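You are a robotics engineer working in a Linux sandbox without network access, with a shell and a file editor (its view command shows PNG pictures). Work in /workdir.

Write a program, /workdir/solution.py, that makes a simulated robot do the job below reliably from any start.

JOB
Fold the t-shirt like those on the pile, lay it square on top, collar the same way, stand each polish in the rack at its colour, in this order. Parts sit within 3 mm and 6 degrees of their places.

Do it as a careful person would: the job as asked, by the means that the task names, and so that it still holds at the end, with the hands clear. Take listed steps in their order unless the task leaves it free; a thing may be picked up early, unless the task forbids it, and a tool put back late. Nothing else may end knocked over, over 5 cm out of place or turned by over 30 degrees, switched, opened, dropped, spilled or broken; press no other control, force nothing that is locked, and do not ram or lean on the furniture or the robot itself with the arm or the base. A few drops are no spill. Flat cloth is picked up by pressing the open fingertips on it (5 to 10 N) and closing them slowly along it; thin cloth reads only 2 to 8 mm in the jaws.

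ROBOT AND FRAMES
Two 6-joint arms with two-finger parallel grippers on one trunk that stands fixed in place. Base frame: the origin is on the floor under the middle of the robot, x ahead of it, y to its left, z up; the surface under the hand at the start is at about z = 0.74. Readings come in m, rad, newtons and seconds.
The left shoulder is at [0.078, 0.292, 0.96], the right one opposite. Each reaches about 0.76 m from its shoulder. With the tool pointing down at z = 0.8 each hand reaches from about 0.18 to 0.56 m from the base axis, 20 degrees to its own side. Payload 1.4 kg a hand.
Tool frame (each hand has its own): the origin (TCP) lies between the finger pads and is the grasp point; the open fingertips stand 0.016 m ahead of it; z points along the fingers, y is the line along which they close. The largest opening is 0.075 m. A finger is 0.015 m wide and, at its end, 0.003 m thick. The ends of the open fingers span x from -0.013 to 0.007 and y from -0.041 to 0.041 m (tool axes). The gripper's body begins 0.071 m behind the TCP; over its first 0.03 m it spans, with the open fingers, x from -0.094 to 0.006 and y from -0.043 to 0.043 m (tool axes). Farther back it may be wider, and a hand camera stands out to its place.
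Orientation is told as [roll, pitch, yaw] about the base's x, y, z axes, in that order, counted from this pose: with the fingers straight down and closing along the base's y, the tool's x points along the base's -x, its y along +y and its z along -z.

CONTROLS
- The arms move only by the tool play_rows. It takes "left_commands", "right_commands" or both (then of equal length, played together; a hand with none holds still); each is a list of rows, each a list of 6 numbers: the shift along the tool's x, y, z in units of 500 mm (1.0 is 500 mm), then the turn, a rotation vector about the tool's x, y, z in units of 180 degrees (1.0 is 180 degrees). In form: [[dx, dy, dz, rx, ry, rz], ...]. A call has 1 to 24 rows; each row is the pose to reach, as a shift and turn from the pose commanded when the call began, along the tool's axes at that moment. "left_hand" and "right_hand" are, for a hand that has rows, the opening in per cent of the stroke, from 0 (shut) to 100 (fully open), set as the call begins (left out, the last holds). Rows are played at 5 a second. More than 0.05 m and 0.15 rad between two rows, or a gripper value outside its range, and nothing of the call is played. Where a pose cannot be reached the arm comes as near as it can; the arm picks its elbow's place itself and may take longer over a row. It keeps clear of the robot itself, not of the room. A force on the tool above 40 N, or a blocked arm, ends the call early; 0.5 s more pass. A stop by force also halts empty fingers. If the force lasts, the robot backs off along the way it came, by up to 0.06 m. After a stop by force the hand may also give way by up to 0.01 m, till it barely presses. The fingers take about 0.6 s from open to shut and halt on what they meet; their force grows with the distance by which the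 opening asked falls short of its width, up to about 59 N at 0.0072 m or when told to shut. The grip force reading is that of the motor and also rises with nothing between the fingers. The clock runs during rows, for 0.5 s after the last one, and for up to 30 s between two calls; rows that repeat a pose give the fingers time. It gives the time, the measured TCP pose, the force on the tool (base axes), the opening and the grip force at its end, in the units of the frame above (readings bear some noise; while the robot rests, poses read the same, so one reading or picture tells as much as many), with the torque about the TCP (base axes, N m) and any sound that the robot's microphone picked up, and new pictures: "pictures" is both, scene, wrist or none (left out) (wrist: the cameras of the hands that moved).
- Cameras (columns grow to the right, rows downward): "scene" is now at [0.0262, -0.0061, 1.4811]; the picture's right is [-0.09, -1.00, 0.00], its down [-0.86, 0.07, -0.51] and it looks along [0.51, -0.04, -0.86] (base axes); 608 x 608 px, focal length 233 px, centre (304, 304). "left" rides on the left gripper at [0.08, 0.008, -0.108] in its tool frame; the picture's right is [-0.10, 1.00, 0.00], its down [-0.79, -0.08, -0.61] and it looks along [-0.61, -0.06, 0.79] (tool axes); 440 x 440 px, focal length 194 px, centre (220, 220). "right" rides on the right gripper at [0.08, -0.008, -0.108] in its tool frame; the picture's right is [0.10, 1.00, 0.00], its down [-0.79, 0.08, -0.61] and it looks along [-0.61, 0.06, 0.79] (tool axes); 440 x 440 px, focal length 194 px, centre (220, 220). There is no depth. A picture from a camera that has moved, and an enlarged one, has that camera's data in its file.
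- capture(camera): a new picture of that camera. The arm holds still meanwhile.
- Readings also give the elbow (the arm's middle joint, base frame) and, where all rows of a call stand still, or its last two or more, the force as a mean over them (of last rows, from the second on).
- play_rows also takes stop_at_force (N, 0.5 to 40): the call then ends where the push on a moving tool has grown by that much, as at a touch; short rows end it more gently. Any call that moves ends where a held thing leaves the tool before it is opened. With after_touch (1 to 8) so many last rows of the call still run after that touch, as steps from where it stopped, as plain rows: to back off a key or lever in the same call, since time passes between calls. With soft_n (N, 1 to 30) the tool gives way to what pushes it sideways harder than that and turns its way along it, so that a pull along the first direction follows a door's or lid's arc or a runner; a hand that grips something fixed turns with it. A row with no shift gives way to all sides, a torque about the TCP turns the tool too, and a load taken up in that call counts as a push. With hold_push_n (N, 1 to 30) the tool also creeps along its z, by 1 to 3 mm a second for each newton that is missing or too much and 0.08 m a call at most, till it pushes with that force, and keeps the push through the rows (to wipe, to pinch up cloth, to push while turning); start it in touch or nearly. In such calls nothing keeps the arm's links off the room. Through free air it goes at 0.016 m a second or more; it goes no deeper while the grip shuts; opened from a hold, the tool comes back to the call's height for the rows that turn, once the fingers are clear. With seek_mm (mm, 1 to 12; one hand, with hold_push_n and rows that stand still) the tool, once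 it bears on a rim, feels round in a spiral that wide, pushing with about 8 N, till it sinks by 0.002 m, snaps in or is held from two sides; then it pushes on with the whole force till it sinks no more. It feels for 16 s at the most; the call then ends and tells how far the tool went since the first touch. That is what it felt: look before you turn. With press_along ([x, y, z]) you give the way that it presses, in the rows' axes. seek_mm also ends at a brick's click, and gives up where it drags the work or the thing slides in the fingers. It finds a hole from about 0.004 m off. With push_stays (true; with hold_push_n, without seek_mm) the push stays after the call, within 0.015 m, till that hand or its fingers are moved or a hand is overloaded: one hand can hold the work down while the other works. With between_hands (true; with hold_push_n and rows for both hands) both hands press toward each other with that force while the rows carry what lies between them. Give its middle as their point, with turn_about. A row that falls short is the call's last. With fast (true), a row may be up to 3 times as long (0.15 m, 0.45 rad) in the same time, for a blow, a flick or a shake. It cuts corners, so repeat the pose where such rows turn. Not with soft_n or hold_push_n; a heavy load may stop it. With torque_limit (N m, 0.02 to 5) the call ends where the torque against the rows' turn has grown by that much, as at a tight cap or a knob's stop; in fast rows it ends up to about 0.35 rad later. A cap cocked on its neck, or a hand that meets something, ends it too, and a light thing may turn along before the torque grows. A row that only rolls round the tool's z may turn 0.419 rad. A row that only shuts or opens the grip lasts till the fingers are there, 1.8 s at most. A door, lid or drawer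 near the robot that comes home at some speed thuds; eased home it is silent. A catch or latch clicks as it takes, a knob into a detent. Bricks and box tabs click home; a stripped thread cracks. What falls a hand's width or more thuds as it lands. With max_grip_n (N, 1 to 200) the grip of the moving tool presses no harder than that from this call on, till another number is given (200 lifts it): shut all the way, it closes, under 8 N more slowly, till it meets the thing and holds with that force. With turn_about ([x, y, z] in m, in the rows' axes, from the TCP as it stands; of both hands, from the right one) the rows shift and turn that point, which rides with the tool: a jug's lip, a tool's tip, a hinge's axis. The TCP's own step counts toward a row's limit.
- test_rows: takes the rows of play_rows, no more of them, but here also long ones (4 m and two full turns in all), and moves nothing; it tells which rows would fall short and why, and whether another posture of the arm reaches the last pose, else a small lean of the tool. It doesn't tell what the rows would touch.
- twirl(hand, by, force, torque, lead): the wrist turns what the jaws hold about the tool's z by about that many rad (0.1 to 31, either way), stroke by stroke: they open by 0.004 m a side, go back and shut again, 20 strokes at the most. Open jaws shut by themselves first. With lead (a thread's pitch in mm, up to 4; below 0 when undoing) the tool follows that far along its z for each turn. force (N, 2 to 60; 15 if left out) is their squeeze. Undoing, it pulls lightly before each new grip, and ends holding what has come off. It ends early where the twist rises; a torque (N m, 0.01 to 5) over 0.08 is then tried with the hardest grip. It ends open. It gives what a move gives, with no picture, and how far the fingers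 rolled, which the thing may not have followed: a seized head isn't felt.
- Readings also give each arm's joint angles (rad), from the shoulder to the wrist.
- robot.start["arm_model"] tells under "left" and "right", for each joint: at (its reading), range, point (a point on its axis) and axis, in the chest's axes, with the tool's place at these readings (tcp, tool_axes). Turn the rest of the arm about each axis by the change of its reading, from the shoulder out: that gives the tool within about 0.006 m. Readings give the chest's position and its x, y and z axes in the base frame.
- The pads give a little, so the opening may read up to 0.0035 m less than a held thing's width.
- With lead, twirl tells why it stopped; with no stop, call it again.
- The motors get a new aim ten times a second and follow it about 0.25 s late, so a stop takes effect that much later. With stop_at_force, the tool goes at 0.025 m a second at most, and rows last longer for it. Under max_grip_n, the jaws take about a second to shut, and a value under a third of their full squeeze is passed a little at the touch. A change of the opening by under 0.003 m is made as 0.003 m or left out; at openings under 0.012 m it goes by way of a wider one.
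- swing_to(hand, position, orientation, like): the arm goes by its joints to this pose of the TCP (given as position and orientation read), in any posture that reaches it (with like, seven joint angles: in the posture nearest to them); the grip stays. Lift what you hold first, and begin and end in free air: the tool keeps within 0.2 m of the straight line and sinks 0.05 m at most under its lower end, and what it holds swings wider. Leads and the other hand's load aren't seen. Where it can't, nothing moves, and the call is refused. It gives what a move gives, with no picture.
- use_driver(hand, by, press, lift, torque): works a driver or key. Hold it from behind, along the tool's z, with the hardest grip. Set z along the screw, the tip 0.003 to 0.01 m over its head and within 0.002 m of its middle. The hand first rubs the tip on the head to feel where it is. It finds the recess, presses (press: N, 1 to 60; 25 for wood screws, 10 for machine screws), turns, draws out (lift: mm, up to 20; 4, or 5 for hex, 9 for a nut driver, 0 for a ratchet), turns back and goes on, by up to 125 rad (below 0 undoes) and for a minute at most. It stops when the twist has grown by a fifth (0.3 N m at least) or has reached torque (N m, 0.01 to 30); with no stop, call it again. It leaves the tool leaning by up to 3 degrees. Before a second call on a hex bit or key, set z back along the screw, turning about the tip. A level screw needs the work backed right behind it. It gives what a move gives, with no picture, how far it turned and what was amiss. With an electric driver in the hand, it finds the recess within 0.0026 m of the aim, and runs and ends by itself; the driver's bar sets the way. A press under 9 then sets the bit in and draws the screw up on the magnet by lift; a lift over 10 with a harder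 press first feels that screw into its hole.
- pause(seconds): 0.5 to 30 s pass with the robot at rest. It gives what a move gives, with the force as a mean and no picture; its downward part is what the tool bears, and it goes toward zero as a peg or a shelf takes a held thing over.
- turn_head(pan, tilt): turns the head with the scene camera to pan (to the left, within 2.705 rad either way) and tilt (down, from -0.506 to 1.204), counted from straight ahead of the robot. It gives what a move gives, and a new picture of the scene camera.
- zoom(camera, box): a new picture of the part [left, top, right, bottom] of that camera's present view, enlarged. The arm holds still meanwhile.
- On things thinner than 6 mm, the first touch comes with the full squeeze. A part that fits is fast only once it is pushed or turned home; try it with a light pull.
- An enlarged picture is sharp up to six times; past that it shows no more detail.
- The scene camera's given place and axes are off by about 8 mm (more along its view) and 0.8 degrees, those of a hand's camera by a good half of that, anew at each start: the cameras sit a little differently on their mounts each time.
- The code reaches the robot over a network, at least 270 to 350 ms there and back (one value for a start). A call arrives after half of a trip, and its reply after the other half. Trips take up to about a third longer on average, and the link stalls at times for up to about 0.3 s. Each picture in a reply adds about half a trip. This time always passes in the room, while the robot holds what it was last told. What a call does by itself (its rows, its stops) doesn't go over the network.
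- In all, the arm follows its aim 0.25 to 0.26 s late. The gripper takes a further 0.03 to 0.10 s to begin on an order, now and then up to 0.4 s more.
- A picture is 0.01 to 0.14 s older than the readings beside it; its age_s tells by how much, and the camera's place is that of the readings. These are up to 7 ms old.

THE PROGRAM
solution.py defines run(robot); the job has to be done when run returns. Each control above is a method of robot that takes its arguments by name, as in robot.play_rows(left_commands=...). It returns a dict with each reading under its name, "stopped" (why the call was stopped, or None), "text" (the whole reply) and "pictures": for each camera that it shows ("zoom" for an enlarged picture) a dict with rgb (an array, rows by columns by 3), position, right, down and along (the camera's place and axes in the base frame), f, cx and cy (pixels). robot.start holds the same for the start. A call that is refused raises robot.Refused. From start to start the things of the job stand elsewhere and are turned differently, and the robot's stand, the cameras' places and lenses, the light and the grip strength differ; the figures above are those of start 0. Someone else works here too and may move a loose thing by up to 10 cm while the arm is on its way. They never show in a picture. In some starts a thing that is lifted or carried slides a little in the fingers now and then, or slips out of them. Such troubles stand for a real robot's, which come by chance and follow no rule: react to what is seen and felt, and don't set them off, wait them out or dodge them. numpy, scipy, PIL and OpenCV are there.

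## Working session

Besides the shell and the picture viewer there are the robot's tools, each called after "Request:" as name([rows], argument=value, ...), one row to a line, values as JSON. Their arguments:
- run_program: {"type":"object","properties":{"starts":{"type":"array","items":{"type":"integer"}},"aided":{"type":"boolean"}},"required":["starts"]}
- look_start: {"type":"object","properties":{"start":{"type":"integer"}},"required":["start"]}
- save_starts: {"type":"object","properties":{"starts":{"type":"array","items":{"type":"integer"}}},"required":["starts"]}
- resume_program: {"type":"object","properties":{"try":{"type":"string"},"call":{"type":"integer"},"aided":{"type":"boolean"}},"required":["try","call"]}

Start 0 reads:
clock: 0.0
left_position: [0.2795, 0.1814, 1.0261]
left_orientation: [0.012, 0.016, -0.003]
left_ft_force: [-1.0, 0.3, 0.9]
left_wrist_torque: [0.01, 0.0, -0.06]
left_finger_gap: 0.0749
left_finger_force: 0.1
left_joint angles: [0.426, 0.094, 0.0, 1.546, 1.52, 1.576, 0.424]
left_elbow: [0.1009, 0.281, 1.223]
right_position: [0.2654, -0.0645, 0.9606]
right_orientation: [0.0, -0.002, 0.002]
right_ft_force: [-0.1, -0.4, -0.1]
right_wrist_torque: [0.01, 0.02, 0.01]
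right_finger_gap: 0.0749
right_finger_force: 0.1
right_joint angles: [0.757, 0.272, 0.0, 1.592, 1.276, 1.571, 0.756]
right_elbow: [0.126, -0.237, 1.214]
chest position: [0.0001, 0.0, 0.96]
chest axes: [[1.0, -0.0004, 0.0], [0.0004, 1.0, 0.0], [0.0, 0.0, 1.0]]
head pan, tilt: [-0.086, 1.038]
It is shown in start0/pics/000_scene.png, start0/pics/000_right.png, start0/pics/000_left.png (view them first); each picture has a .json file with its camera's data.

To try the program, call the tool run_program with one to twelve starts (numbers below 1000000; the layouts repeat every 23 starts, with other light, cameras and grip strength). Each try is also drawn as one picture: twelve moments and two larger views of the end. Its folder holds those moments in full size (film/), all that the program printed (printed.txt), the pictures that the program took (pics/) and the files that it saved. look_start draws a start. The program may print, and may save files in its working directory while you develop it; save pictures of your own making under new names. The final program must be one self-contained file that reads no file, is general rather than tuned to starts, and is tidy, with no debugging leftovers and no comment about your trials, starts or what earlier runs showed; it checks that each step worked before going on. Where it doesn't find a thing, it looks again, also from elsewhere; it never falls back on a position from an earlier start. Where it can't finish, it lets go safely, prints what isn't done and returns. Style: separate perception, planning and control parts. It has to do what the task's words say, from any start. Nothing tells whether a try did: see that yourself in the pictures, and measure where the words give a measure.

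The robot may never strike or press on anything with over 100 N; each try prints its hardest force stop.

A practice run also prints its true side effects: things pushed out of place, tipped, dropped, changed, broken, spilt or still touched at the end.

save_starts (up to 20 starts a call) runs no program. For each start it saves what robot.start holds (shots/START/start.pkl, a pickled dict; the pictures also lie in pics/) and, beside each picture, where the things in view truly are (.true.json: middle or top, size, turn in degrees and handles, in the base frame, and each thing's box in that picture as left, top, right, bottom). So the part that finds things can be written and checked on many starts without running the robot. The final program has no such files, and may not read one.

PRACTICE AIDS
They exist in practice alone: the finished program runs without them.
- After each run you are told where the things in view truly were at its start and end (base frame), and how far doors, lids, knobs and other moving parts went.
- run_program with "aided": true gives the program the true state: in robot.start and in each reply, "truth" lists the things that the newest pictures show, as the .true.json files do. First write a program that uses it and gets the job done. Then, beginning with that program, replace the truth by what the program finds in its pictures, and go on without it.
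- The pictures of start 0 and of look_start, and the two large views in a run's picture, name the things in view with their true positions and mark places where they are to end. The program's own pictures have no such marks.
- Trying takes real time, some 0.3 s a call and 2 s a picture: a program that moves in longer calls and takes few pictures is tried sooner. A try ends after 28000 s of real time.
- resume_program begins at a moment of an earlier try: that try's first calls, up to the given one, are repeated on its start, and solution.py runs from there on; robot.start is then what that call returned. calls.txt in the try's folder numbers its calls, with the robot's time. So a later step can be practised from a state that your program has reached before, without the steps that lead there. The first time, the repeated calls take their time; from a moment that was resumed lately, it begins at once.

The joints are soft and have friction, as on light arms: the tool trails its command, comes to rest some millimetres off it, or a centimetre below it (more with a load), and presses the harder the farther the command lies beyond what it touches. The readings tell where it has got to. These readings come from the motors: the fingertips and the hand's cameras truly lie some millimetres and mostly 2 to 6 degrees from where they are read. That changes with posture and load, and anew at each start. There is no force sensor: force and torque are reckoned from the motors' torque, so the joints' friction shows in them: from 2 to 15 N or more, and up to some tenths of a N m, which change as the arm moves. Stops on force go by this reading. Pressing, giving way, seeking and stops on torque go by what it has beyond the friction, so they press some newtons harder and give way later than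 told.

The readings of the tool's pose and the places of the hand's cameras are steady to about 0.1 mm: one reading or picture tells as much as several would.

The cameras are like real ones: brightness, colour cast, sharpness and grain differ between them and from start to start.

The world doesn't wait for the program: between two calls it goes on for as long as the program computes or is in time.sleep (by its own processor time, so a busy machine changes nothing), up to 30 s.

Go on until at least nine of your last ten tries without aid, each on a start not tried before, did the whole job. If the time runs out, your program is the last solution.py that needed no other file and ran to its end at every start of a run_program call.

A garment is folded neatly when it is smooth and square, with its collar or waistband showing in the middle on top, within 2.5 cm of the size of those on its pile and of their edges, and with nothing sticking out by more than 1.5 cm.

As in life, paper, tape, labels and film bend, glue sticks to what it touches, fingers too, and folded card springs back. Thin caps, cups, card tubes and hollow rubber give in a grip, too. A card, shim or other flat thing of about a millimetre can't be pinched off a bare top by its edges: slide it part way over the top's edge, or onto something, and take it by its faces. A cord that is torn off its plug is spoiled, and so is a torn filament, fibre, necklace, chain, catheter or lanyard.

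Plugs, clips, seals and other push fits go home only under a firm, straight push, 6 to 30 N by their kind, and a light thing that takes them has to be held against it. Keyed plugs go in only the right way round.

```bash
cd /workdir; ls -laR . | head -50; cat start0/pics/*.json; nproc; python3 --version; python3 -c "import cv2, scipy, numpy; print(cv2.__version__, scipy.__version__, numpy.__version__)"
```

```text
.:
total 16
drwxr-xr-x  4 agent agent 4096 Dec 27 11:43 .
drwxr-xr-x 22 root  root  4096 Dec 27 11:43 ..
drwxr-xr-x  2 agent agent 4096 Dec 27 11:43 pics
drwxr-xr-x  3 agent agent 4096 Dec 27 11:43 start0

./pics:
total 8
drwxr-xr-x 2 agent agent 4096 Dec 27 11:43 .
drwxr-xr-x 4 agent agent 4096 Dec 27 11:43 ..

./start0:
total 12
drwxr-xr-x 3 agent agent 4096 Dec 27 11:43 .
drwxr-xr-x 4 agent agent 4096 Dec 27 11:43 ..
drwxr-xr-x 2 agent agent 4096 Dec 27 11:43 pics

./start0/pics:
total 932
drwxr-xr-x 2 agent agent   4096 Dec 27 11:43 .
drwxr-xr-x 3 agent agent   4096 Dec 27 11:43 ..
-rw-r--r-- 1 agent agent    199 Jan  1  1970 000_left.json
-rw-r--r-- 1 agent agent 268517 Jan  1  1970 000_left.png
-rw-r--r-- 1 agent agent    197 Jan  1  1970 000_right.json
-rw-r--r-- 1 agent agent 228965 Jan  1  1970 000_right.png
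-rw-r--r-- 1 agent agent    199 Jan  1  1970 000_scene.json
-rw-r--r-- 1 agent agent 432845 Jan  1  1970 000_scene.png
{"position": [0.2012, 0.1883, 1.1359], "right": [0.1018, 0.9948, 0.0112], "down": [0.7969, -0.0883, 0.5977], "along": [0.5955, -0.0519, -0.8017], "f": 193.6, "cx": 220.0, "cy": 220.0, "age_s": 0.023}{"position": [0.1849, -0.0725, 1.0686], "right": [-0.0985, 0.9951, 0.0004], "down": [0.787, 0.0777, 0.612], "along": [0.6091, 0.0606, -0.7908], "f": 193.6, "cx": 220.0, "cy": 220.0, "age_s": 0.033}{"position": [0.0262, -0.0061, 1.4811], "right": [-0.0854, -0.9963, 0.0], "down": [-0.8588, 0.0737, -0.5069], "along": [0.5051, -0.0433, -0.862], "f": 232.7, "cx": 304.0, "cy": 304.0, "age_s": 0.021}2
Python 3.13.15
4.12.0 1.16.1 2.3.5
```

View /workdir/start0/pics/000_scene.png

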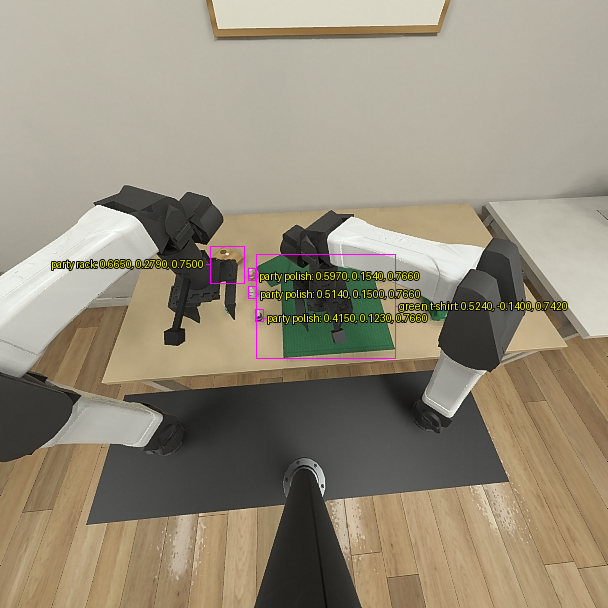

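View /workdir/start0/pics/000_right.png

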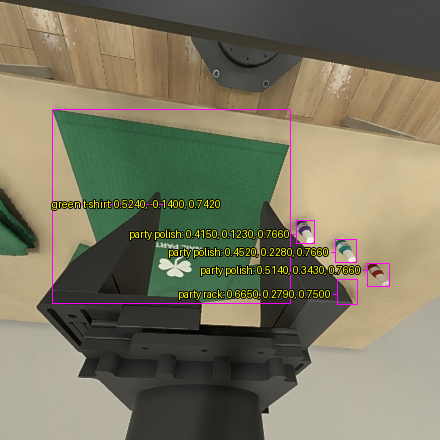

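View /workdir/start0/pics/000_left.png

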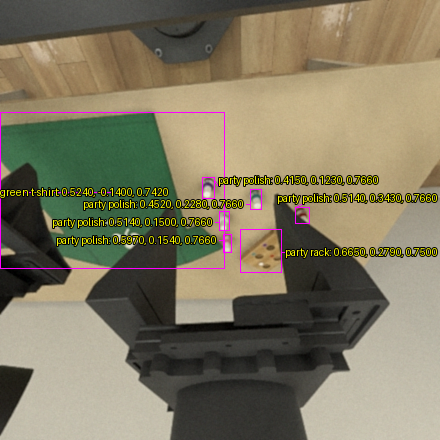

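Request:
save_starts(starts=[0,1,2,3,4,5,6,7,8,9,10,11,12,13,14,15,16,17,18,19])

```text
shots/0: start.pkl, pics/000_scene.true.json, pics/000_right.true.json, pics/000_left.true.json
shots/1: start.pkl, pics/000_scene.true.json, pics/000_right.true.json, pics/000_left.true.json
shots/2: start.pkl, pics/000_scene.true.json, pics/000_right.true.json, pics/000_left.true.json
shots/3: start.pkl, pics/000_scene.true.json, pics/000_right.true.json, pics/000_left.true.json
shots/4: start.pkl, pics/000_scene.true.json, pics/000_right.true.json, pics/000_left.true.json
shots/5: start.pkl, pics/000_scene.true.json, pics/000_right.true.json, pics/000_left.true.json
shots/6: start.pkl, pics/000_scene.true.json, pics/000_right.true.json, pics/000_left.true.json
shots/7: start.pkl, pics/000_scene.true.json, pics/000_right.true.json, pics/000_left.true.json
shots/8: start.pkl, pics/000_scene.true.json, pics/000_right.true.json, pics/000_left.true.json
shots/9: start.pkl, pics/000_scene.true.json, pics/000_right.true.json, pics/000_left.true.json
shots/10: start.pkl, pics/000_scene.true.json, pics/000_right.true.json, pics/000_left.true.json
shots/11: start.pkl, pics/000_scene.true.json, pics/000_right.true.json, pics/000_left.true.json
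shots/12: start.pkl, pics/000_scene.true.json, pics/000_right.true.json, pics/000_left.true.json
shots/13: start.pkl, pics/000_scene.true.json, pics/000_right.true.json, pics/000_left.true.json
shots/14: start.pkl, pics/000_scene.true.json, pics/000_right.true.json, pics/000_left.true.json
shots/15: start.pkl, pics/000_scene.true.json, pics/000_right.true.json, pics/000_left.true.json
shots/16: start.pkl, pics/000_scene.true.json, pics/000_right.true.json, pics/000_left.true.json
shots/17: start.pkl, pics/000_scene.true.json, pics/000_right.true.json, pics/000_left.true.json
shots/18: start.pkl, pics/000_scene.true.json, pics/000_right.true.json, pics/000_left.true.json
shots/19: start.pkl, pics/000_scene.true.json, pics/000_right.true.json, pics/000_left.true.json
```

Request:
look_start(start=1)

```text
clock: 0.0
left_position: [0.336, 0.313, 0.9598]
left_orientation: [0.012, 0.012, -0.005]
left_ft_force: [0.8, -0.5, 0.0]
left_wrist_torque: [0.01, 0.01, 0.0]
left_finger_gap: 0.0749
left_finger_force: 0.0
left_joint angles: [-0.033, 0.195, 0.0, 1.693, 1.265, 1.583, -0.038]
left_elbow: [0.1311, 0.302, 1.219]
right_position: [0.2702, -0.031, 0.9607]
right_orientation: [0.004, 0.005, 0.002]
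right_ft_force: [-0.3, 0.2, -0.2]
right_wrist_torque: [-0.03, 0.01, 0.0]
right_finger_gap: 0.0749
right_finger_force: 0.0
right_joint angles: [0.812, 0.38, 0.0, 1.447, 1.314, 1.564, 0.808]
right_elbow: [0.1411, -0.2141, 1.2048]
chest position: [-0.0001, -0.0002, 0.96]
chest axes: [[1.0, -0.0004, 0.0], [0.0004, 1.0, 0.0], [0.0, 0.0, 1.0]]
head pan, tilt: [-0.063, 1.08]
pictures: runs/002_start1/pics/000_scene.png, runs/002_start1/pics/000_right.png, runs/002_start1/pics/000_left.png
```

```bash
cd /workdir; ls shots/0 shots/0/pics; cat shots/0/pics/*.true.json; python3 -c "
import pickle
d=pickle.load(open('shots/0/start.pkl','rb'))
for k,v in d.items():
    if k!='pictures': print(k, repr(v)[:3000])
print({k:list(v) for k,v in d['pictures'].items()})
"
```

```text
shots/0:
pics
start.pkl

shots/0/pics:
000_left.json
000_left.png
000_left.true.json
000_right.json
000_right.png
000_right.true.json
000_scene.json
000_scene.png
000_scene.true.json
{"time_s": 0.0, "things": [{"name": "green t-shirt", "centre": [0.524, -0.14, 0.742], "corners": [[0.264, -0.322, 0.743], [0.651, -0.415, 0.743], [0.651, 0.134, 0.743], [0.264, 0.042, 0.742]], "top_z": 0.747, "own_corners": [[0.264, 0.042, 0.742], [0.264, -0.322, 0.743], [0.651, -0.415, 0.743], [0.651, 0.134, 0.743]], "lies_open": 1.0, "neck": [0.748, -0.14, 0.742], "box": [0, 112, 224, 268]}, {"name": "party rack", "centre": [0.665, 0.279, 0.75], "size": [0.15, 0.11, 0.02], "yaw": -38.0, "tilt": 0, "foot_top_z": [0.74, 0.76], "box": [240, 229, 281, 272]}, {"name": "party polish", "centre": [0.597, 0.154, 0.766], "size": [0.024, 0.024, 0.052], "yaw": -81.0, "tilt": 0, "foot_top_z": [0.74, 0.792], "box": [223, 234, 231, 252]}, {"name": "party polish", "centre": [0.514, 0.343, 0.766], "size": [0.024, 0.024, 0.052], "yaw": 145.0, "tilt":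 0, "foot_top_z": [0.74, 0.792], "box": [295, 207, 309, 223]}, {"name": "party polish", "centre": [0.514, 0.15, 0.766], "size": [0.024, 0.024, 0.052], "yaw": -52.0, "tilt": 0, "foot_top_z": [0.74, 0.792], "box": [219, 211, 229, 230]}, {"name": "party polish", "centre": [0.415, 0.123, 0.766], "size": [0.024, 0.024, 0.052], "yaw": -143.0, "tilt": 0, "foot_top_z": [0.74, 0.792], "box": [202, 177, 214, 198]}, {"name": "party polish", "centre": [0.452, 0.228, 0.766], "size": [0.024, 0.024, 0.052], "yaw": 179.0, "tilt": 0, "foot_top_z": [0.74, 0.792], "box": [250, 189, 261, 209]}]}{"time_s": 0.0, "things": [{"name": "green t-shirt", "centre": [0.524, -0.14, 0.742], "corners": [[0.264, -0.322, 0.743], [0.651, -0.415, 0.743], [0.651, 0.134, 0.743], [0.264, 0.042, 0.742]], "top_z": 0.747, "own_corners": [[0.264, 0.042, 0.742], [0.264, -0.322, 0.743], [0.651, -0.415, 0.743], [0.651, 0.134, 0.743]], "lies_open": 1.0, "neck": [0.748, -0.14, 0.742], "box": [52, 109, 290, 303]}, {"name": "party rack", "centre": [0.665, 0.279, 0.75], "size": [0.15, 0.11, 0.02], "yaw": -38.0, "tilt": 0, "foot_top_z": [0.74, 0.76], "box": [337, 279, 357, 304]}, {"name": "party polish", "centre": [0.597, 0.154, 0.766], "size": [0.024, 0.024, 0.052], "yaw": -81.0, "tilt": 0, "foot_top_z": [0.74, 0.792]}, {"name": "party polish", "centre": [0.514, 0.343, 0.766], "size": [0.024, 0.024, 0.052], "yaw": 145.0, "tilt": 0, "foot_top_z": [0.74, 0.792], "box": [367, 263, 389, 286]}, {"name": "party polish", "centre": [0.514, 0.15, 0.766], "size": [0.024, 0.024, 0.052], "yaw": -52.0, "tilt": 0, "foot_top_z": [0.74, 0.792]}, {"name": "party polish", "centre": [0.415, 0.123, 0.766], "size": [0.024, 0.024, 0.052], "yaw": -143.0, "tilt": 0, "foot_top_z": [0.74, 0.792], "box": [296, 220, 314, 243]}, {"name": "party polish",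 "centre": [0.452, 0.228, 0.766], "size": [0.024, 0.024, 0.052], "yaw": 179.0, "tilt": 0, "foot_top_z": [0.74, 0.792], "box": [335, 239, 356, 262]}]}{"time_s": 0.0, "things": [{"name": "green t-shirt", "centre": [0.524, -0.14, 0.742], "corners": [[0.264, -0.322, 0.743], [0.651, -0.415, 0.743], [0.651, 0.134, 0.743], [0.264, 0.042, 0.742]], "top_z": 0.747, "own_corners": [[0.264, 0.042, 0.742], [0.264, -0.322, 0.743], [0.651, -0.415, 0.743], [0.651, 0.134, 0.743]], "lies_open": 1.0, "neck": [0.748, -0.14, 0.742], "box": [256, 254, 395, 358]}, {"name": "party rack", "centre": [0.665, 0.279, 0.75], "size": [0.15, 0.11, 0.02], "yaw": -38.0, "tilt": 0, "foot_top_z": [0.74, 0.76], "box": [210, 246, 244, 283]}, {"name": "party polish", "centre": [0.597, 0.154, 0.766], "size": [0.024, 0.024, 0.052], "yaw": -81.0, "tilt": 0, "foot_top_z": [0.74, 0.792], "box": [248, 268, 255, 280]}, {"name": "party polish", "centre": [0.514, 0.343, 0.766], "size": [0.024, 0.024, 0.052], "yaw": 145.0, "tilt": 0, "foot_top_z": [0.74, 0.792]}, {"name": "party polish", "centre": [0.514, 0.15, 0.766], "size": [0.024, 0.024, 0.052], "yaw": -52.0, "tilt": 0, "foot_top_z": [0.74, 0.792], "box": [248, 286, 256, 298]}, {"name": "party polish", "centre": [0.415, 0.123, 0.766], "size": [0.024, 0.024, 0.052], "yaw": -143.0, "tilt": 0, "foot_top_z": [0.74, 0.792], "box": [255, 309, 263, 321]}, {"name": "party polish", "centre": [0.452, 0.228, 0.766], "size": [0.024, 0.024, 0.052], "yaw": 179.0, "tilt": 0, "foot_top_z": [0.74, 0.792]}]}stopped None
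text 'clock: 0.0\nleft_position: [0.2795, 0.1814, 1.0261]\nleft_orientation: [0.012, 0.016, -0.003]\nleft_ft_force: [-1.0, 0.3, 0.9]\nleft_wrist_torque: [0.01, 0.0, -0.06]\nleft_finger_gap: 0.0749\nleft_finger_force: 0.1\nleft_joint angles: [0.426, 0.094, 0.0, 1.546, 1.52, 1.576, 0.424]\nleft_elbow: [0.1009, 0.281, 1.223]\nright_position: [0.2654, -0.0645, 0.9606]\nright_orientation: [0.0, -0.002, 0.002]\nright_ft_force: [-0.1, -0.4, -0.1]\nright_wrist_torque: [0.01, 0.02, 0.01]\nright_finger_gap: 0.0749\nright_finger_force: 0.1\nright_joint angles: [0.757, 0.272, 0.0, 1.592, 1.276, 1.571, 0.756]\nright_elbow: [0.126, -0.237, 1.214]\nchest position: [0.0001, 0.0, 0.96]\nchest axes: [[1.0, -0.0004, 0.0], [0.0004, 1.0, 0.0], [0.0, 0.0, 1.0]]\nhead pan, tilt: [-0.086, 1.038]'
clock 0.0
left_position [0.2795, 0.1814, 1.0261]
left_orientation [0.012, 0.016, -0.003]
left_ft_force [-1.0, 0.3, 0.9]
left_wrist_torque [0.01, 0.0, -0.06]
left_finger_gap 0.0749
left_finger_force 0.1
left_joint angles [0.426, 0.094, 0.0, 1.546, 1.52, 1.576, 0.424]
left_elbow [0.1009, 0.281, 1.223]
right_position [0.2654, -0.0645, 0.9606]
right_orientation [0.0, -0.002, 0.002]
right_ft_force [-0.1, -0.4, -0.1]
right_wrist_torque [0.01, 0.02, 0.01]
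right_finger_gap 0.0749
right_finger_force 0.1
right_joint angles [0.757, 0.272, 0.0, 1.592, 1.276, 1.571, 0.756]
right_elbow [0.126, -0.237, 1.214]
chest position [0.0001, 0.0, 0.96]
chest axes [[1.0, -0.0004, 0.0], [0.0004, 1.0, 0.0], [0.0, 0.0, 1.0]]
head pan, tilt [-0.086, 1.038]
arm_model {'left': {'at': [0.42673, 0.09495, 0.0, 1.54584, 1.52053, 1.57621, 0.42324], 'range': [[-2.58309, 3.01942], [-1.53589, 2.05949], [0.0, 0.0], [0.03491, 3.05433], [-1.53589, 1.53589], [0.03491, 3.10669], [-2.05949, 2.05949]], 'point': [[0.06, 0.3, -0.0409], [0.0782, 0.2917, 0.0], [0.0782, 0.2917, 0.0], [0.101, 0.2814, 0.2628], [0.3273, 0.1785, 0.3055], [0.3619, 0.1628, 0.2308], [0.3254, 0.1796, 0.1963]], 'axis': [[0.0, 0.0, -1.0], [0.4138, 0.9104, 0.0], [0.0, 0.0, 0.0], [0.4138, 0.9104, 0.0], [0.4138, 0.9104, 0.0], [0.9102, -0.4138, -0.0197], [0.0157, -0.0131, 0.9998]], 'slides': [False, False, False, False, False, False, False], 'tcp': [0.2793, 0.1814, 0.066], 'tool_axes': [[-0.9999, 0.0034, 0.0157], [0.0036, 0.9999, 0.0131], [-0.0157, 0.0131, -0.9998]]}, 'right': {'at': [0.7573, 0.27245, 0.0, 1.59139, 1.27671, 1.57115, 0.75538], 'range': [[-2.58309, 3.01942], [-1.53589, 2.05949], [0.0, 0.0], [0.03491, 3.05433], [-1.53589, 1.53589], [0.03491, 3.10669], [-2.05949, 2.05949]], 'point': [[0.06, -0.3, -0.0409], [0.0745, -0.2862, 0.0], [0.0745, -0.2862, 0.0], [0.1261, -0.2374, 0.2543], [0.3092, -0.0644, 0.2409], [0.338, -0.0372, 0.167], [0.3093, -0.0643, 0.1316]], 'axis': [[0.0, 0.0, 1.0], [-0.687, 0.7267, 0.0], [0.0, 0.0, 0.0], [-0.687, 0.7267, 0.0], [-0.687, 0.7267, 0.0], [-0.7267, -0.687, -0.0011], [0.001, 0.0005, -1.0]], 'slides': [False, False, False, False, False, False, False], 'tcp': [0.2654, -0.0644, 0.0006], 'tool_axes': [[-1.0, -0.0019, -0.001], [-0.0019, 1.0, 0.0005], [0.001,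 0.0005, -1.0]]}}
{'scene': ['position', 'right', 'down', 'along', 'f', 'cx', 'cy', 'age_s', 'rgb'], 'right': ['position', 'right', 'down', 'along', 'f', 'cx', 'cy', 'age_s', 'rgb'], 'left': ['position', 'right', 'down', 'along', 'f', 'cx', 'cy', 'age_s', 'rgb']}
```

View /workdir/runs/002_start1/pics/000_scene.png

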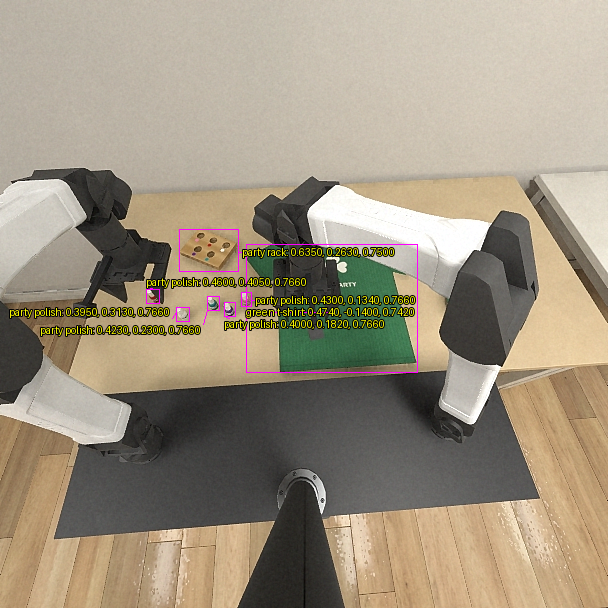

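Request:
save_starts(starts=[20,21,22,23,24])

```text
shots/20: start.pkl, pics/000_scene.true.json, pics/000_right.true.json, pics/000_left.true.json
shots/21: start.pkl, pics/000_scene.true.json, pics/000_right.true.json, pics/000_left.true.json
shots/22: start.pkl, pics/000_scene.true.json, pics/000_right.true.json, pics/000_left.true.json
shots/23: start.pkl, pics/000_scene.true.json, pics/000_right.true.json, pics/000_left.true.json
shots/24: start.pkl, pics/000_scene.true.json, pics/000_right.true.json, pics/000_left.true.json
```

```bash
cd /workdir; cat > summ.py <<'E'
import json,pickle,glob,numpy as np
from PIL import Image
ims=[]
for s in range(25):
    d=pickle.load(open(f'shots/{s}/start.pkl','rb'))
    seen={}
    for c in ['scene','left','right']:
        for t in json.load(open(f'shots/{s}/pics/000_{c}.true.json'))['things']:
            seen[(t['name'],tuple(t['centre']))]=t
    print('---',s,d['left_position'],d['right_position'],d['head pan, tilt'],d['pictures']['scene']['f'],d['pictures']['left']['f'], d['chest position'])
    for k,t in seen.items():
        if 'polish' in k[0]: print('   P',t['centre'],t['yaw'],end='')
        else: print('  ',{a:b for a,b in t.items() if a not in('box','own_corners')})
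    print()
    ims.append(d['pictures']['scene']['rgb'][150:420,60:608])
for k in range(2):
    M=np.vstack([np.hstack(ims[k*12+i*3:k*12+i*3+3]) for i in range(4)])
    Image.fromarray(M).save(f'm{k}.png')
E
python3 summ.py
```

```text
--- 0 [0.2795, 0.1814, 1.0261] [0.2654, -0.0645, 0.9606] [-0.086, 1.038] 232.7 193.6 [0.0001, 0.0, 0.96]
   {'name': 'green t-shirt', 'centre': [0.524, -0.14, 0.742], 'corners': [[0.264, -0.322, 0.743], [0.651, -0.415, 0.743], [0.651, 0.134, 0.743], [0.264, 0.042, 0.742]], 'top_z': 0.747, 'lies_open': 1.0, 'neck': [0.748, -0.14, 0.742]}
   {'name': 'party rack', 'centre': [0.665, 0.279, 0.75], 'size': [0.15, 0.11, 0.02], 'yaw': -38.0, 'tilt': 0, 'foot_top_z': [0.74, 0.76]}
   P [0.597, 0.154, 0.766] -81.0   P [0.514, 0.343, 0.766] 145.0   P [0.514, 0.15, 0.766] -52.0   P [0.415, 0.123, 0.766] -143.0   P [0.452, 0.228, 0.766] 179.0
--- 1 [0.336, 0.313, 0.9598] [0.2702, -0.031, 0.9607] [-0.063, 1.08] 278.2 193.6 [-0.0001, -0.0002, 0.96]
   {'name': 'green t-shirt', 'centre': [0.474, -0.14, 0.742], 'corners': [[0.214, -0.322, 0.743], [0.601, -0.415, 0.743], [0.601, 0.134, 0.743], [0.214, 0.042, 0.742]], 'top_z': 0.747, 'lies_open': 1.0, 'neck': [0.698, -0.14, 0.742]}
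   {'name': 'party rack', 'centre': [0.635, 0.263, 0.75], 'size': [0.15, 0.11, 0.02], 'yaw': -119.0, 'tilt': 0, 'foot_top_z': [0.74, 0.76]}
   P [0.43, 0.134, 0.766] -119.0   P [0.46, 0.405, 0.766] -133.0   P [0.395, 0.313, 0.766] 53.0   P [0.4, 0.182, 0.766] -104.0   P [0.423, 0.23, 0.766] 84.0
--- 2 [0.2252, 0.5048, 0.983] [0.2664, -0.0479, 0.9598] [-0.161, 0.93] 255.0 193.6 [0.0, -0.0002, 0.9601]
   {'name': 'green t-shirt', 'centre': [0.524, -0.14, 0.742], 'corners': [[0.264, -0.322, 0.743], [0.651, -0.414, 0.743], [0.651, 0.134, 0.743], [0.264, 0.042, 0.742]], 'top_z': 0.747, 'lies_open': 1.0, 'neck': [0.748, -0.14, 0.742]}
   {'name': 'party rack', 'centre': [0.618, 0.291, 0.75], 'size': [0.15, 0.11, 0.02], 'yaw': 122.0, 'tilt': 0, 'foot_top_z': [0.74, 0.76]}
   P [0.403, 0.13, 0.766] -125.0   P [0.461, 0.252, 0.766] -101.0   P [0.411, 0.31, 0.766] 132.0   P [0.454, 0.127, 0.766] 166.0   P [0.298, 0.149, 0.766] 95.0
--- 3 [0.3373, 0.2036, 0.9596] [0.3173, -0.102, 0.9595] [-0.267, 0.988] 265.2 193.6 [-0.0003, -0.0001, 0.96]
   {'name': 'green t-shirt', 'centre': [0.524, -0.19, 0.742], 'corners': [[0.264, -0.372, 0.743], [0.651, -0.464, 0.743], [0.651, 0.084, 0.743], [0.264, -0.008, 0.742]], 'top_z': 0.747, 'lies_open': 1.0, 'neck': [0.748, -0.19, 0.742]}
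   {'name': 'party rack', 'centre': [0.646, 0.189, 0.75], 'size': [0.15, 0.11, 0.02], 'yaw': -76.0, 'tilt': 0, 'foot_top_z': [0.74, 0.76]}
   P [0.464, 0.069, 0.766] 118.0   P [0.522, 0.242, 0.766] 92.0   P [0.411, 0.251, 0.766] 106.0   P [0.507, 0.193, 0.766] -79.0   P [0.322, 0.105, 0.766] -50.0
--- 4 [0.3548, 0.1745, 0.9593] [0.2673, -0.0563, 0.9833] [-0.169, 1.107] 257.0 193.6 [-0.0, -0.0, 0.9601]
   {'name': 'green t-shirt', 'centre': [0.474, -0.19, 0.742], 'corners': [[0.214, -0.372, 0.743], [0.601, -0.465, 0.743], [0.601, 0.084, 0.743], [0.214, -0.008, 0.742]], 'top_z': 0.747, 'lies_open': 1.0, 'neck': [0.698, -0.19, 0.742]}
   {'name': 'party rack', 'centre': [0.582, 0.183, 0.75], 'size': [0.15, 0.11, 0.02], 'yaw': -103.0, 'tilt': 0, 'foot_top_z': [0.74, 0.76]}
   P [0.456, 0.105, 0.766] 20.0   P [0.439, 0.251, 0.766] 99.0   P [0.379, 0.299, 0.766] -127.0   P [0.391, 0.199, 0.766] 173.0   P [0.296, 0.147, 0.766] 142.0
--- 5 [0.3275, 0.2832, 1.0264] [0.2712, -0.0197, 0.9848] [-0.054, 1.047] 226.4 193.6 [0.0001, 0.0, 0.9601]
   {'name': 'green t-shirt', 'centre': [0.474, -0.14, 0.742], 'corners': [[0.214, -0.322, 0.743], [0.601, -0.415, 0.743], [0.601, 0.134, 0.743], [0.214, 0.042, 0.742]], 'top_z': 0.747, 'lies_open': 1.0, 'neck': [0.698, -0.14, 0.742]}
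   {'name': 'party rack', 'centre': [0.706, 0.308, 0.75], 'size': [0.15, 0.11, 0.02], 'yaw': 113.0, 'tilt': 0, 'foot_top_z': [0.74, 0.76]}
   P [0.354, 0.146, 0.766] -64.0   P [0.568, 0.283, 0.766] 169.0   P [0.23, 0.141, 0.766] 128.0   P [0.492, 0.351, 0.766] 132.0   P [0.48, 0.203, 0.766] 23.0
--- 6 [0.3666, 0.3028, 0.9599] [0.2661, -0.0614, 0.9611] [-0.059, 1.063] 308.7 193.6 [0.0001, -0.0001, 0.9599]
   {'name': 'green t-shirt', 'centre': [0.474, -0.14, 0.742], 'corners': [[0.214, -0.322, 0.743], [0.601, -0.415, 0.743], [0.601, 0.134, 0.743], [0.214, 0.042, 0.742]], 'top_z': 0.747, 'lies_open': 1.0, 'neck': [0.698, -0.14, 0.742]}
   {'name': 'party rack', 'centre': [0.658, 0.25, 0.75], 'size': [0.15, 0.11, 0.02], 'yaw': -2.0, 'tilt': 0, 'foot_top_z': [0.74, 0.76]}
   P [0.483, 0.172, 0.766] 52.0   P [0.375, 0.39, 0.766] -83.0   P [0.322, 0.253, 0.766] 37.0   P [0.446, 0.102, 0.766] 98.0   P [0.302, 0.154, 0.766] -87.0
--- 7 [0.261, 0.5854, 0.9612] [0.2715, -0.0131, 0.9601] [-0.11, 1.114] 242.3 193.6 [0.0, 0.0001, 0.9601]
   {'name': 'green t-shirt', 'centre': [0.474, -0.14, 0.742], 'corners': [[0.214, -0.322, 0.743], [0.601, -0.415, 0.743], [0.601, 0.134, 0.743], [0.214, 0.042, 0.742]], 'top_z': 0.747, 'lies_open': 1.0, 'neck': [0.698, -0.14, 0.742]}
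   {'name': 'party rack', 'centre': [0.586, 0.323, 0.75], 'size': [0.15, 0.11, 0.02], 'yaw': -94.0, 'tilt': 0, 'foot_top_z': [0.74, 0.76]}
   P [0.423, 0.164, 0.766] -18.0   P [0.482, 0.243, 0.766] -123.0   P [0.269, 0.148, 0.766] 21.0   P [0.353, 0.166, 0.766] -58.0   P [0.32, 0.108, 0.766] -174.0
--- 8 [0.3366, 0.2085, 0.9606] [0.2689, -0.0467, 1.0012] [-0.157, 1.061] 233.0 193.6 [-0.0001, -0.0001, 0.9599]
   {'name': 'green t-shirt', 'centre': [0.524, -0.19, 0.742], 'corners': [[0.264, -0.372, 0.743], [0.651, -0.465, 0.743], [0.651, 0.084, 0.743], [0.264, -0.008, 0.742]], 'top_z': 0.747, 'lies_open': 1.0, 'neck': [0.748, -0.19, 0.742]}
   {'name': 'party rack', 'centre': [0.63, 0.266, 0.75], 'size': [0.15, 0.11, 0.02], 'yaw': 125.0, 'tilt': 0, 'foot_top_z': [0.74, 0.76]}
   P [0.51, 0.017, 0.766] -118.0   P [0.456, 0.251, 0.766] -107.0   P [0.364, 0.285, 0.766] 77.0   P [0.504, 0.138, 0.766] -107.0   P [0.33, 0.126, 0.766] 34.0
--- 9 [0.3211, 0.2749, 0.9599] [0.2721, -0.027, 0.9591] [-0.038, 0.955] 252.5 193.6 [-0.0, -0.0, 0.96]
   {'name': 'green t-shirt', 'centre': [0.524, -0.14, 0.742], 'corners': [[0.264, -0.322, 0.743], [0.651, -0.415, 0.743], [0.651, 0.134, 0.743], [0.264, 0.042, 0.742]], 'top_z': 0.747, 'lies_open': 1.0, 'neck': [0.748, -0.14, 0.742]}
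   {'name': 'party rack', 'centre': [0.65, 0.244, 0.75], 'size': [0.15, 0.11, 0.02], 'yaw': -108.0, 'tilt': 0, 'foot_top_z': [0.74, 0.76]}
   P [0.386, 0.123, 0.766] -107.0   P [0.456, 0.318, 0.766] 63.0   P [0.354, 0.316, 0.766] -3.0   P [0.526, 0.242, 0.766] 148.0   P [0.423, 0.267, 0.766] 16.0
--- 10 [0.325, 0.2244, 0.9594] [0.2721, -0.0169, 0.9596] [-0.134, 1.07] 273.1 193.6 [-0.0001, 0.0, 0.9602]
   {'name': 'green t-shirt', 'centre': [0.524, -0.09, 0.742], 'corners': [[0.264, -0.272, 0.743], [0.651, -0.365, 0.743], [0.651, 0.184, 0.743], [0.264, 0.092, 0.742]], 'top_z': 0.747, 'lies_open': 1.0, 'neck': [0.748, -0.09, 0.742]}
   {'name': 'party rack', 'centre': [0.652, 0.314, 0.75], 'size': [0.15, 0.11, 0.02], 'yaw': -72.0, 'tilt': 0, 'foot_top_z': [0.74, 0.76]}
   P [0.467, 0.113, 0.766] -75.0   P [0.435, 0.194, 0.766] 32.0   P [0.282, 0.239, 0.766] -25.0   P [0.524, 0.233, 0.766] -41.0   P [0.339, 0.287, 0.766] 15.0
--- 11 [0.2165, 0.5111, 0.9607] [0.2685, -0.0553, 0.9606] [-0.106, 1.112] 306.5 193.6 [-0.0002, -0.0, 0.9599]
   {'name': 'green t-shirt', 'centre': [0.474, -0.14, 0.742], 'corners': [[0.214, -0.322, 0.743], [0.601, -0.415, 0.743], [0.601, 0.134, 0.743], [0.214, 0.042, 0.742]], 'top_z': 0.747, 'lies_open': 1.0, 'neck': [0.698, -0.14, 0.742]}
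   {'name': 'party rack', 'centre': [0.578, 0.295, 0.75], 'size': [0.15, 0.11, 0.02], 'yaw': -33.0, 'tilt': 0, 'foot_top_z': [0.74, 0.76]}
   P [0.42, 0.113, 0.766] -82.0   P [0.444, 0.299, 0.766] -147.0   P [0.265, 0.218, 0.766] 102.0   P [0.353, 0.131, 0.766] -52.0   P [0.225, 0.142, 0.766] -95.0
--- 12 [0.223, 0.5019, 0.9986] [0.2715, -0.0247, 0.9607] [-0.03, 1.004] 243.5 193.6 [-0.0, 0.0, 0.9599]
   {'name': 'green t-shirt', 'centre': [0.474, -0.14, 0.742], 'corners': [[0.214, -0.322, 0.743], [0.601, -0.415, 0.743], [0.601, 0.134, 0.743], [0.214, 0.042, 0.742]], 'top_z': 0.747, 'lies_open': 1.0, 'neck': [0.698, -0.14, 0.742]}
   {'name': 'party rack', 'centre': [0.578, 0.24, 0.75], 'size': [0.15, 0.11, 0.02], 'yaw': -70.0, 'tilt': 0, 'foot_top_z': [0.74, 0.76]}
   P [0.351, 0.175, 0.766] -170.0   P [0.365, 0.271, 0.766] -148.0   P [0.305, 0.34, 0.766] 134.0   P [0.303, 0.128, 0.766] 121.0   P [0.313, 0.225, 0.766] -105.0
--- 13 [0.3071, 0.2483, 0.9873] [0.2699, -0.0443, 0.9929] [-0.101, 1.096] 230.7 193.6 [0.0, -0.0002, 0.96]
   {'name': 'green t-shirt', 'centre': [0.524, -0.09, 0.742], 'corners': [[0.264, -0.272, 0.743], [0.651, -0.365, 0.743], [0.651, 0.184, 0.743], [0.264, 0.092, 0.742]], 'top_z': 0.747, 'lies_open': 1.0, 'neck': [0.748, -0.09, 0.742]}
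   {'name': 'party rack', 'centre': [0.623, 0.299, 0.75], 'size': [0.15, 0.11, 0.02], 'yaw': -89.0, 'tilt': 0, 'foot_top_z': [0.74, 0.76]}
   P [0.451, 0.164, 0.766] -11.0   P [0.374, 0.321, 0.766] -5.0   P [0.273, 0.249, 0.766] -89.0   P [0.504, 0.214, 0.766] -139.0   P [0.379, 0.194, 0.766] -70.0
--- 14 [0.2325, 0.5007, 1.0058] [0.3187, -0.0975, 0.9604] [-0.099, 0.972] 270.3 193.6 [0.0001, -0.0001, 0.96]
   {'name': 'green t-shirt', 'centre': [0.524, -0.14, 0.742], 'corners': [[0.264, -0.322, 0.743], [0.651, -0.414, 0.743], [0.651, 0.134, 0.743], [0.264, 0.042, 0.742]], 'top_z': 0.747, 'lies_open': 1.0, 'neck': [0.748, -0.14, 0.742]}
   {'name': 'party rack', 'centre': [0.691, 0.243, 0.75], 'size': [0.15, 0.11, 0.02], 'yaw': 53.0, 'tilt': 0, 'foot_top_z': [0.74, 0.76]}
   P [0.53, 0.161, 0.766] -1.0   P [0.564, 0.279, 0.766] 105.0   P [0.502, 0.3, 0.766] 22.0   P [0.465, 0.142, 0.766] -83.0   P [0.509, 0.206, 0.766] -61.0
--- 15 [0.3759, 0.2444, 0.9584] [0.2722, -0.0291, 0.9593] [-0.098, 1.108] 246.0 193.6 [0.0001, -0.0001, 0.96]
   {'name': 'green t-shirt', 'centre': [0.474, -0.14, 0.742], 'corners': [[0.214, -0.322, 0.743], [0.601, -0.415, 0.743], [0.601, 0.134, 0.743], [0.214, 0.042, 0.742]], 'top_z': 0.747, 'lies_open': 1.0, 'neck': [0.698, -0.14, 0.742]}
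   {'name': 'party rack', 'centre': [0.579, 0.227, 0.75], 'size': [0.15, 0.11, 0.02], 'yaw': -97.0, 'tilt': 0, 'foot_top_z': [0.74, 0.76]}
   P [0.422, 0.255, 0.766] 177.0   P [0.442, 0.306, 0.766] -138.0   P [0.339, 0.347, 0.766] -35.0   P [0.438, 0.191, 0.766] 56.0   P [0.345, 0.108, 0.766] -134.0
--- 16 [0.3158, 0.2381, 1.0047] [0.2692, -0.0454, 0.9595] [-0.155, 1.122] 308.3 193.6 [0.0002, 0.0001, 0.9599]
   {'name': 'green t-shirt', 'centre': [0.474, -0.14, 0.742], 'corners': [[0.214, -0.322, 0.743], [0.601, -0.415, 0.743], [0.601, 0.134, 0.743], [0.214, 0.042, 0.742]], 'top_z': 0.747, 'lies_open': 1.0, 'neck': [0.698, -0.14, 0.742]}
   {'name': 'party rack', 'centre': [0.557, 0.229, 0.75], 'size': [0.15, 0.11, 0.02], 'yaw': -89.0, 'tilt': 0, 'foot_top_z': [0.74, 0.76]}
   P [0.344, 0.099, 0.766] -64.0   P [0.629, 0.341, 0.766] -146.0   P [0.326, 0.246, 0.766] -90.0   P [0.413, 0.127, 0.766] -31.0   P [0.425, 0.259, 0.766] 57.0
--- 17 [0.2744, 0.577, 0.9611] [0.268, -0.0513, 0.9603] [-0.033, 1.058] 260.9 193.6 [0.0, 0.0, 0.9601]
   {'name': 'green t-shirt', 'centre': [0.524, -0.14, 0.742], 'corners': [[0.264, -0.322, 0.743], [0.651, -0.415, 0.743], [0.651, 0.134, 0.743], [0.264, 0.042, 0.742]], 'top_z': 0.747, 'lies_open': 1.0, 'neck': [0.748, -0.14, 0.742]}
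   {'name': 'party rack', 'centre': [0.685, 0.256, 0.75], 'size': [0.15, 0.11, 0.02], 'yaw': -33.0, 'tilt': 0, 'foot_top_z': [0.74, 0.76]}
   P [0.505, 0.189, 0.766] -81.0   P [0.549, 0.368, 0.766] 97.0   P [0.469, 0.283, 0.766] 82.0   P [0.448, 0.129, 0.766] 153.0   P [0.482, 0.07, 0.766] -108.0
--- 18 [0.2648, 0.5837, 0.9603] [0.2662, -0.0627, 0.9603] [-0.017, 1.007] 247.8 193.6 [-0.0002, -0.0, 0.9599]
   {'name': 'green t-shirt', 'centre': [0.474, -0.14, 0.742], 'corners': [[0.214, -0.322, 0.743], [0.601, -0.415, 0.743], [0.601, 0.134, 0.743], [0.214, 0.042, 0.742]], 'top_z': 0.747, 'lies_open': 1.0, 'neck': [0.698, -0.14, 0.742]}
   {'name': 'party rack', 'centre': [0.579, 0.25, 0.75], 'size': [0.15, 0.11, 0.02], 'yaw': 78.0, 'tilt': 0, 'foot_top_z': [0.74, 0.76]}
   P [0.429, 0.138, 0.766] -58.0   P [0.435, 0.305, 0.766] 103.0   P [0.476, 0.39, 0.766] -174.0   P [0.459, 0.222, 0.766] -100.0   P [0.346, 0.136, 0.766] 132.0
--- 19 [0.2645, 0.5838, 0.9612] [0.2704, -0.0435, 0.9984] [-0.143, 0.963] 233.8 193.6 [-0.0, 0.0001, 0.9599]
   {'name': 'green t-shirt', 'centre': [0.524, -0.14, 0.742], 'corners': [[0.264, -0.322, 0.743], [0.651, -0.414, 0.743], [0.651, 0.134, 0.743], [0.264, 0.042, 0.742]], 'top_z': 0.747, 'lies_open': 1.0, 'neck': [0.748, -0.14, 0.742]}
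   {'name': 'party rack', 'centre': [0.645, 0.303, 0.75], 'size': [0.15, 0.11, 0.02], 'yaw': 45.0, 'tilt': 0, 'foot_top_z': [0.74, 0.76]}
   P [0.511, 0.095, 0.766] -128.0   P [0.496, 0.308, 0.766] 140.0   P [0.505, 0.374, 0.766] 141.0   P [0.403, 0.178, 0.766] -70.0   P [0.405, 0.322, 0.766] 109.0
--- 20 [0.2171, 0.5122, 0.9602] [0.2664, -0.0611, 0.9605] [-0.113, 1.009] 245.9 193.6 [-0.0002, 0.0001, 0.9601]
   {'name': 'green t-shirt', 'centre': [0.474, -0.14, 0.742], 'corners': [[0.214, -0.322, 0.743], [0.601, -0.415, 0.743], [0.601, 0.134, 0.743], [0.214, 0.042, 0.742]], 'top_z': 0.747, 'lies_open': 1.0, 'neck': [0.698, -0.14, 0.742]}
   {'name': 'party rack', 'centre': [0.663, 0.247, 0.75], 'size': [0.15, 0.11, 0.02], 'yaw': -161.0, 'tilt': 0, 'foot_top_z': [0.74, 0.76]}
   P [0.471, 0.17, 0.766] -73.0   P [0.527, 0.367, 0.766] 64.0   P [0.447, 0.334, 0.766] 60.0   P [0.36, 0.215, 0.766] 11.0   P [0.259, 0.102, 0.766] 85.0
--- 21 [0.2294, 0.4973, 1.0169] [0.3204, -0.0965, 0.9607] [-0.072, 0.967] 249.3 193.6 [-0.0, -0.0001, 0.96]
   {'name': 'green t-shirt', 'centre': [0.474, -0.14, 0.742], 'corners': [[0.214, -0.322, 0.743], [0.601, -0.414, 0.743], [0.601, 0.134, 0.743], [0.214, 0.042, 0.742]], 'top_z': 0.747, 'lies_open': 1.0, 'neck': [0.698, -0.14, 0.742]}
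   {'name': 'party rack', 'centre': [0.672, 0.248, 0.75], 'size': [0.15, 0.11, 0.02], 'yaw': -43.0, 'tilt': 0, 'foot_top_z': [0.74, 0.76]}
   P [0.379, 0.144, 0.766] -12.0   P [0.506, 0.242, 0.766] -39.0   P [0.481, 0.439, 0.766] -82.0   P [0.308, 0.111, 0.766] -116.0   P [0.492, 0.308, 0.766] 20.0   {'name': 'folded green t-shirt', 'centre': [0.352, -0.504, 0.771], 'size': [0.215, 0.244, 0.021], 'yaw': -91.0, 'tilt': 0, 'foot_top_z': [0.761, 0.781]}
   {'name': 'folded green t-shirt', 'centre': [0.349, -0.502, 0.75], 'size': [0.215, 0.244, 0.021], 'yaw': -94.0, 'tilt': 0, 'foot_top_z': [0.738, 0.762]}

--- 22 [0.3023, 0.2589, 0.9609] [0.2721, -0.0266, 0.9895] [-0.152, 1.086] 267.7 193.6 [-0.0002, -0.0001, 0.96]
   {'name': 'green t-shirt', 'centre': [0.474, -0.14, 0.742], 'corners': [[0.214, -0.322, 0.743], [0.601, -0.414, 0.743], [0.601, 0.134, 0.743], [0.214, 0.042, 0.742]], 'top_z': 0.747, 'lies_open': 1.0, 'neck': [0.698, -0.14, 0.742]}
   {'name': 'party rack', 'centre': [0.689, 0.252, 0.75], 'size': [0.15, 0.11, 0.02], 'yaw': 78.0, 'tilt': 0, 'foot_top_z': [0.74, 0.76]}
   P [0.376, 0.147, 0.766] -157.0   P [0.434, 0.32, 0.766] -172.0   P [0.265, 0.225, 0.766] -72.0   P [0.53, 0.247, 0.766] -96.0   P [0.465, 0.232, 0.766] -165.0
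--- 23 [0.3178, 0.2285, 0.9636] [0.2687, -0.0503, 0.9605] [-0.12, 1.051] 296.1 193.6 [-0.0, 0.0, 0.96]
   {'name': 'green t-shirt', 'centre': [0.524, -0.14, 0.742], 'corners': [[0.264, -0.322, 0.743], [0.651, -0.414, 0.743], [0.651, 0.134, 0.743], [0.264, 0.042, 0.742]], 'top_z': 0.747, 'lies_open': 1.0, 'neck': [0.748, -0.14, 0.742]}
   {'name': 'party rack', 'centre': [0.665, 0.279, 0.75], 'size': [0.15, 0.11, 0.02], 'yaw': -38.0, 'tilt': 0, 'foot_top_z': [0.74, 0.76]}
   P [0.597, 0.154, 0.766] -81.0   P [0.514, 0.343, 0.766] 145.0   P [0.514, 0.15, 0.766] -52.0   P [0.415, 0.123, 0.766] -143.0   P [0.452, 0.228, 0.766] 179.0
--- 24 [0.3095, 0.2477, 1.0194] [0.2678, -0.0488, 0.9607] [-0.119, 1.201] 228.9 193.6 [0.0002, 0.0, 0.9602]
   {'name': 'green t-shirt', 'centre': [0.474, -0.14, 0.742], 'corners': [[0.214, -0.322, 0.743], [0.601, -0.415, 0.743], [0.601, 0.134, 0.743], [0.214, 0.042, 0.742]], 'top_z': 0.747, 'lies_open': 1.0, 'neck': [0.698, -0.14, 0.742]}
   {'name': 'party rack', 'centre': [0.635, 0.263, 0.75], 'size': [0.15, 0.11, 0.02], 'yaw': -119.0, 'tilt': 0, 'foot_top_z': [0.74, 0.76]}
   P [0.43, 0.134, 0.766] -119.0   P [0.46, 0.405, 0.766] -133.0   P [0.395, 0.313, 0.766] 53.0   P [0.4, 0.182, 0.766] -104.0   P [0.423, 0.23, 0.766] 84.0
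```

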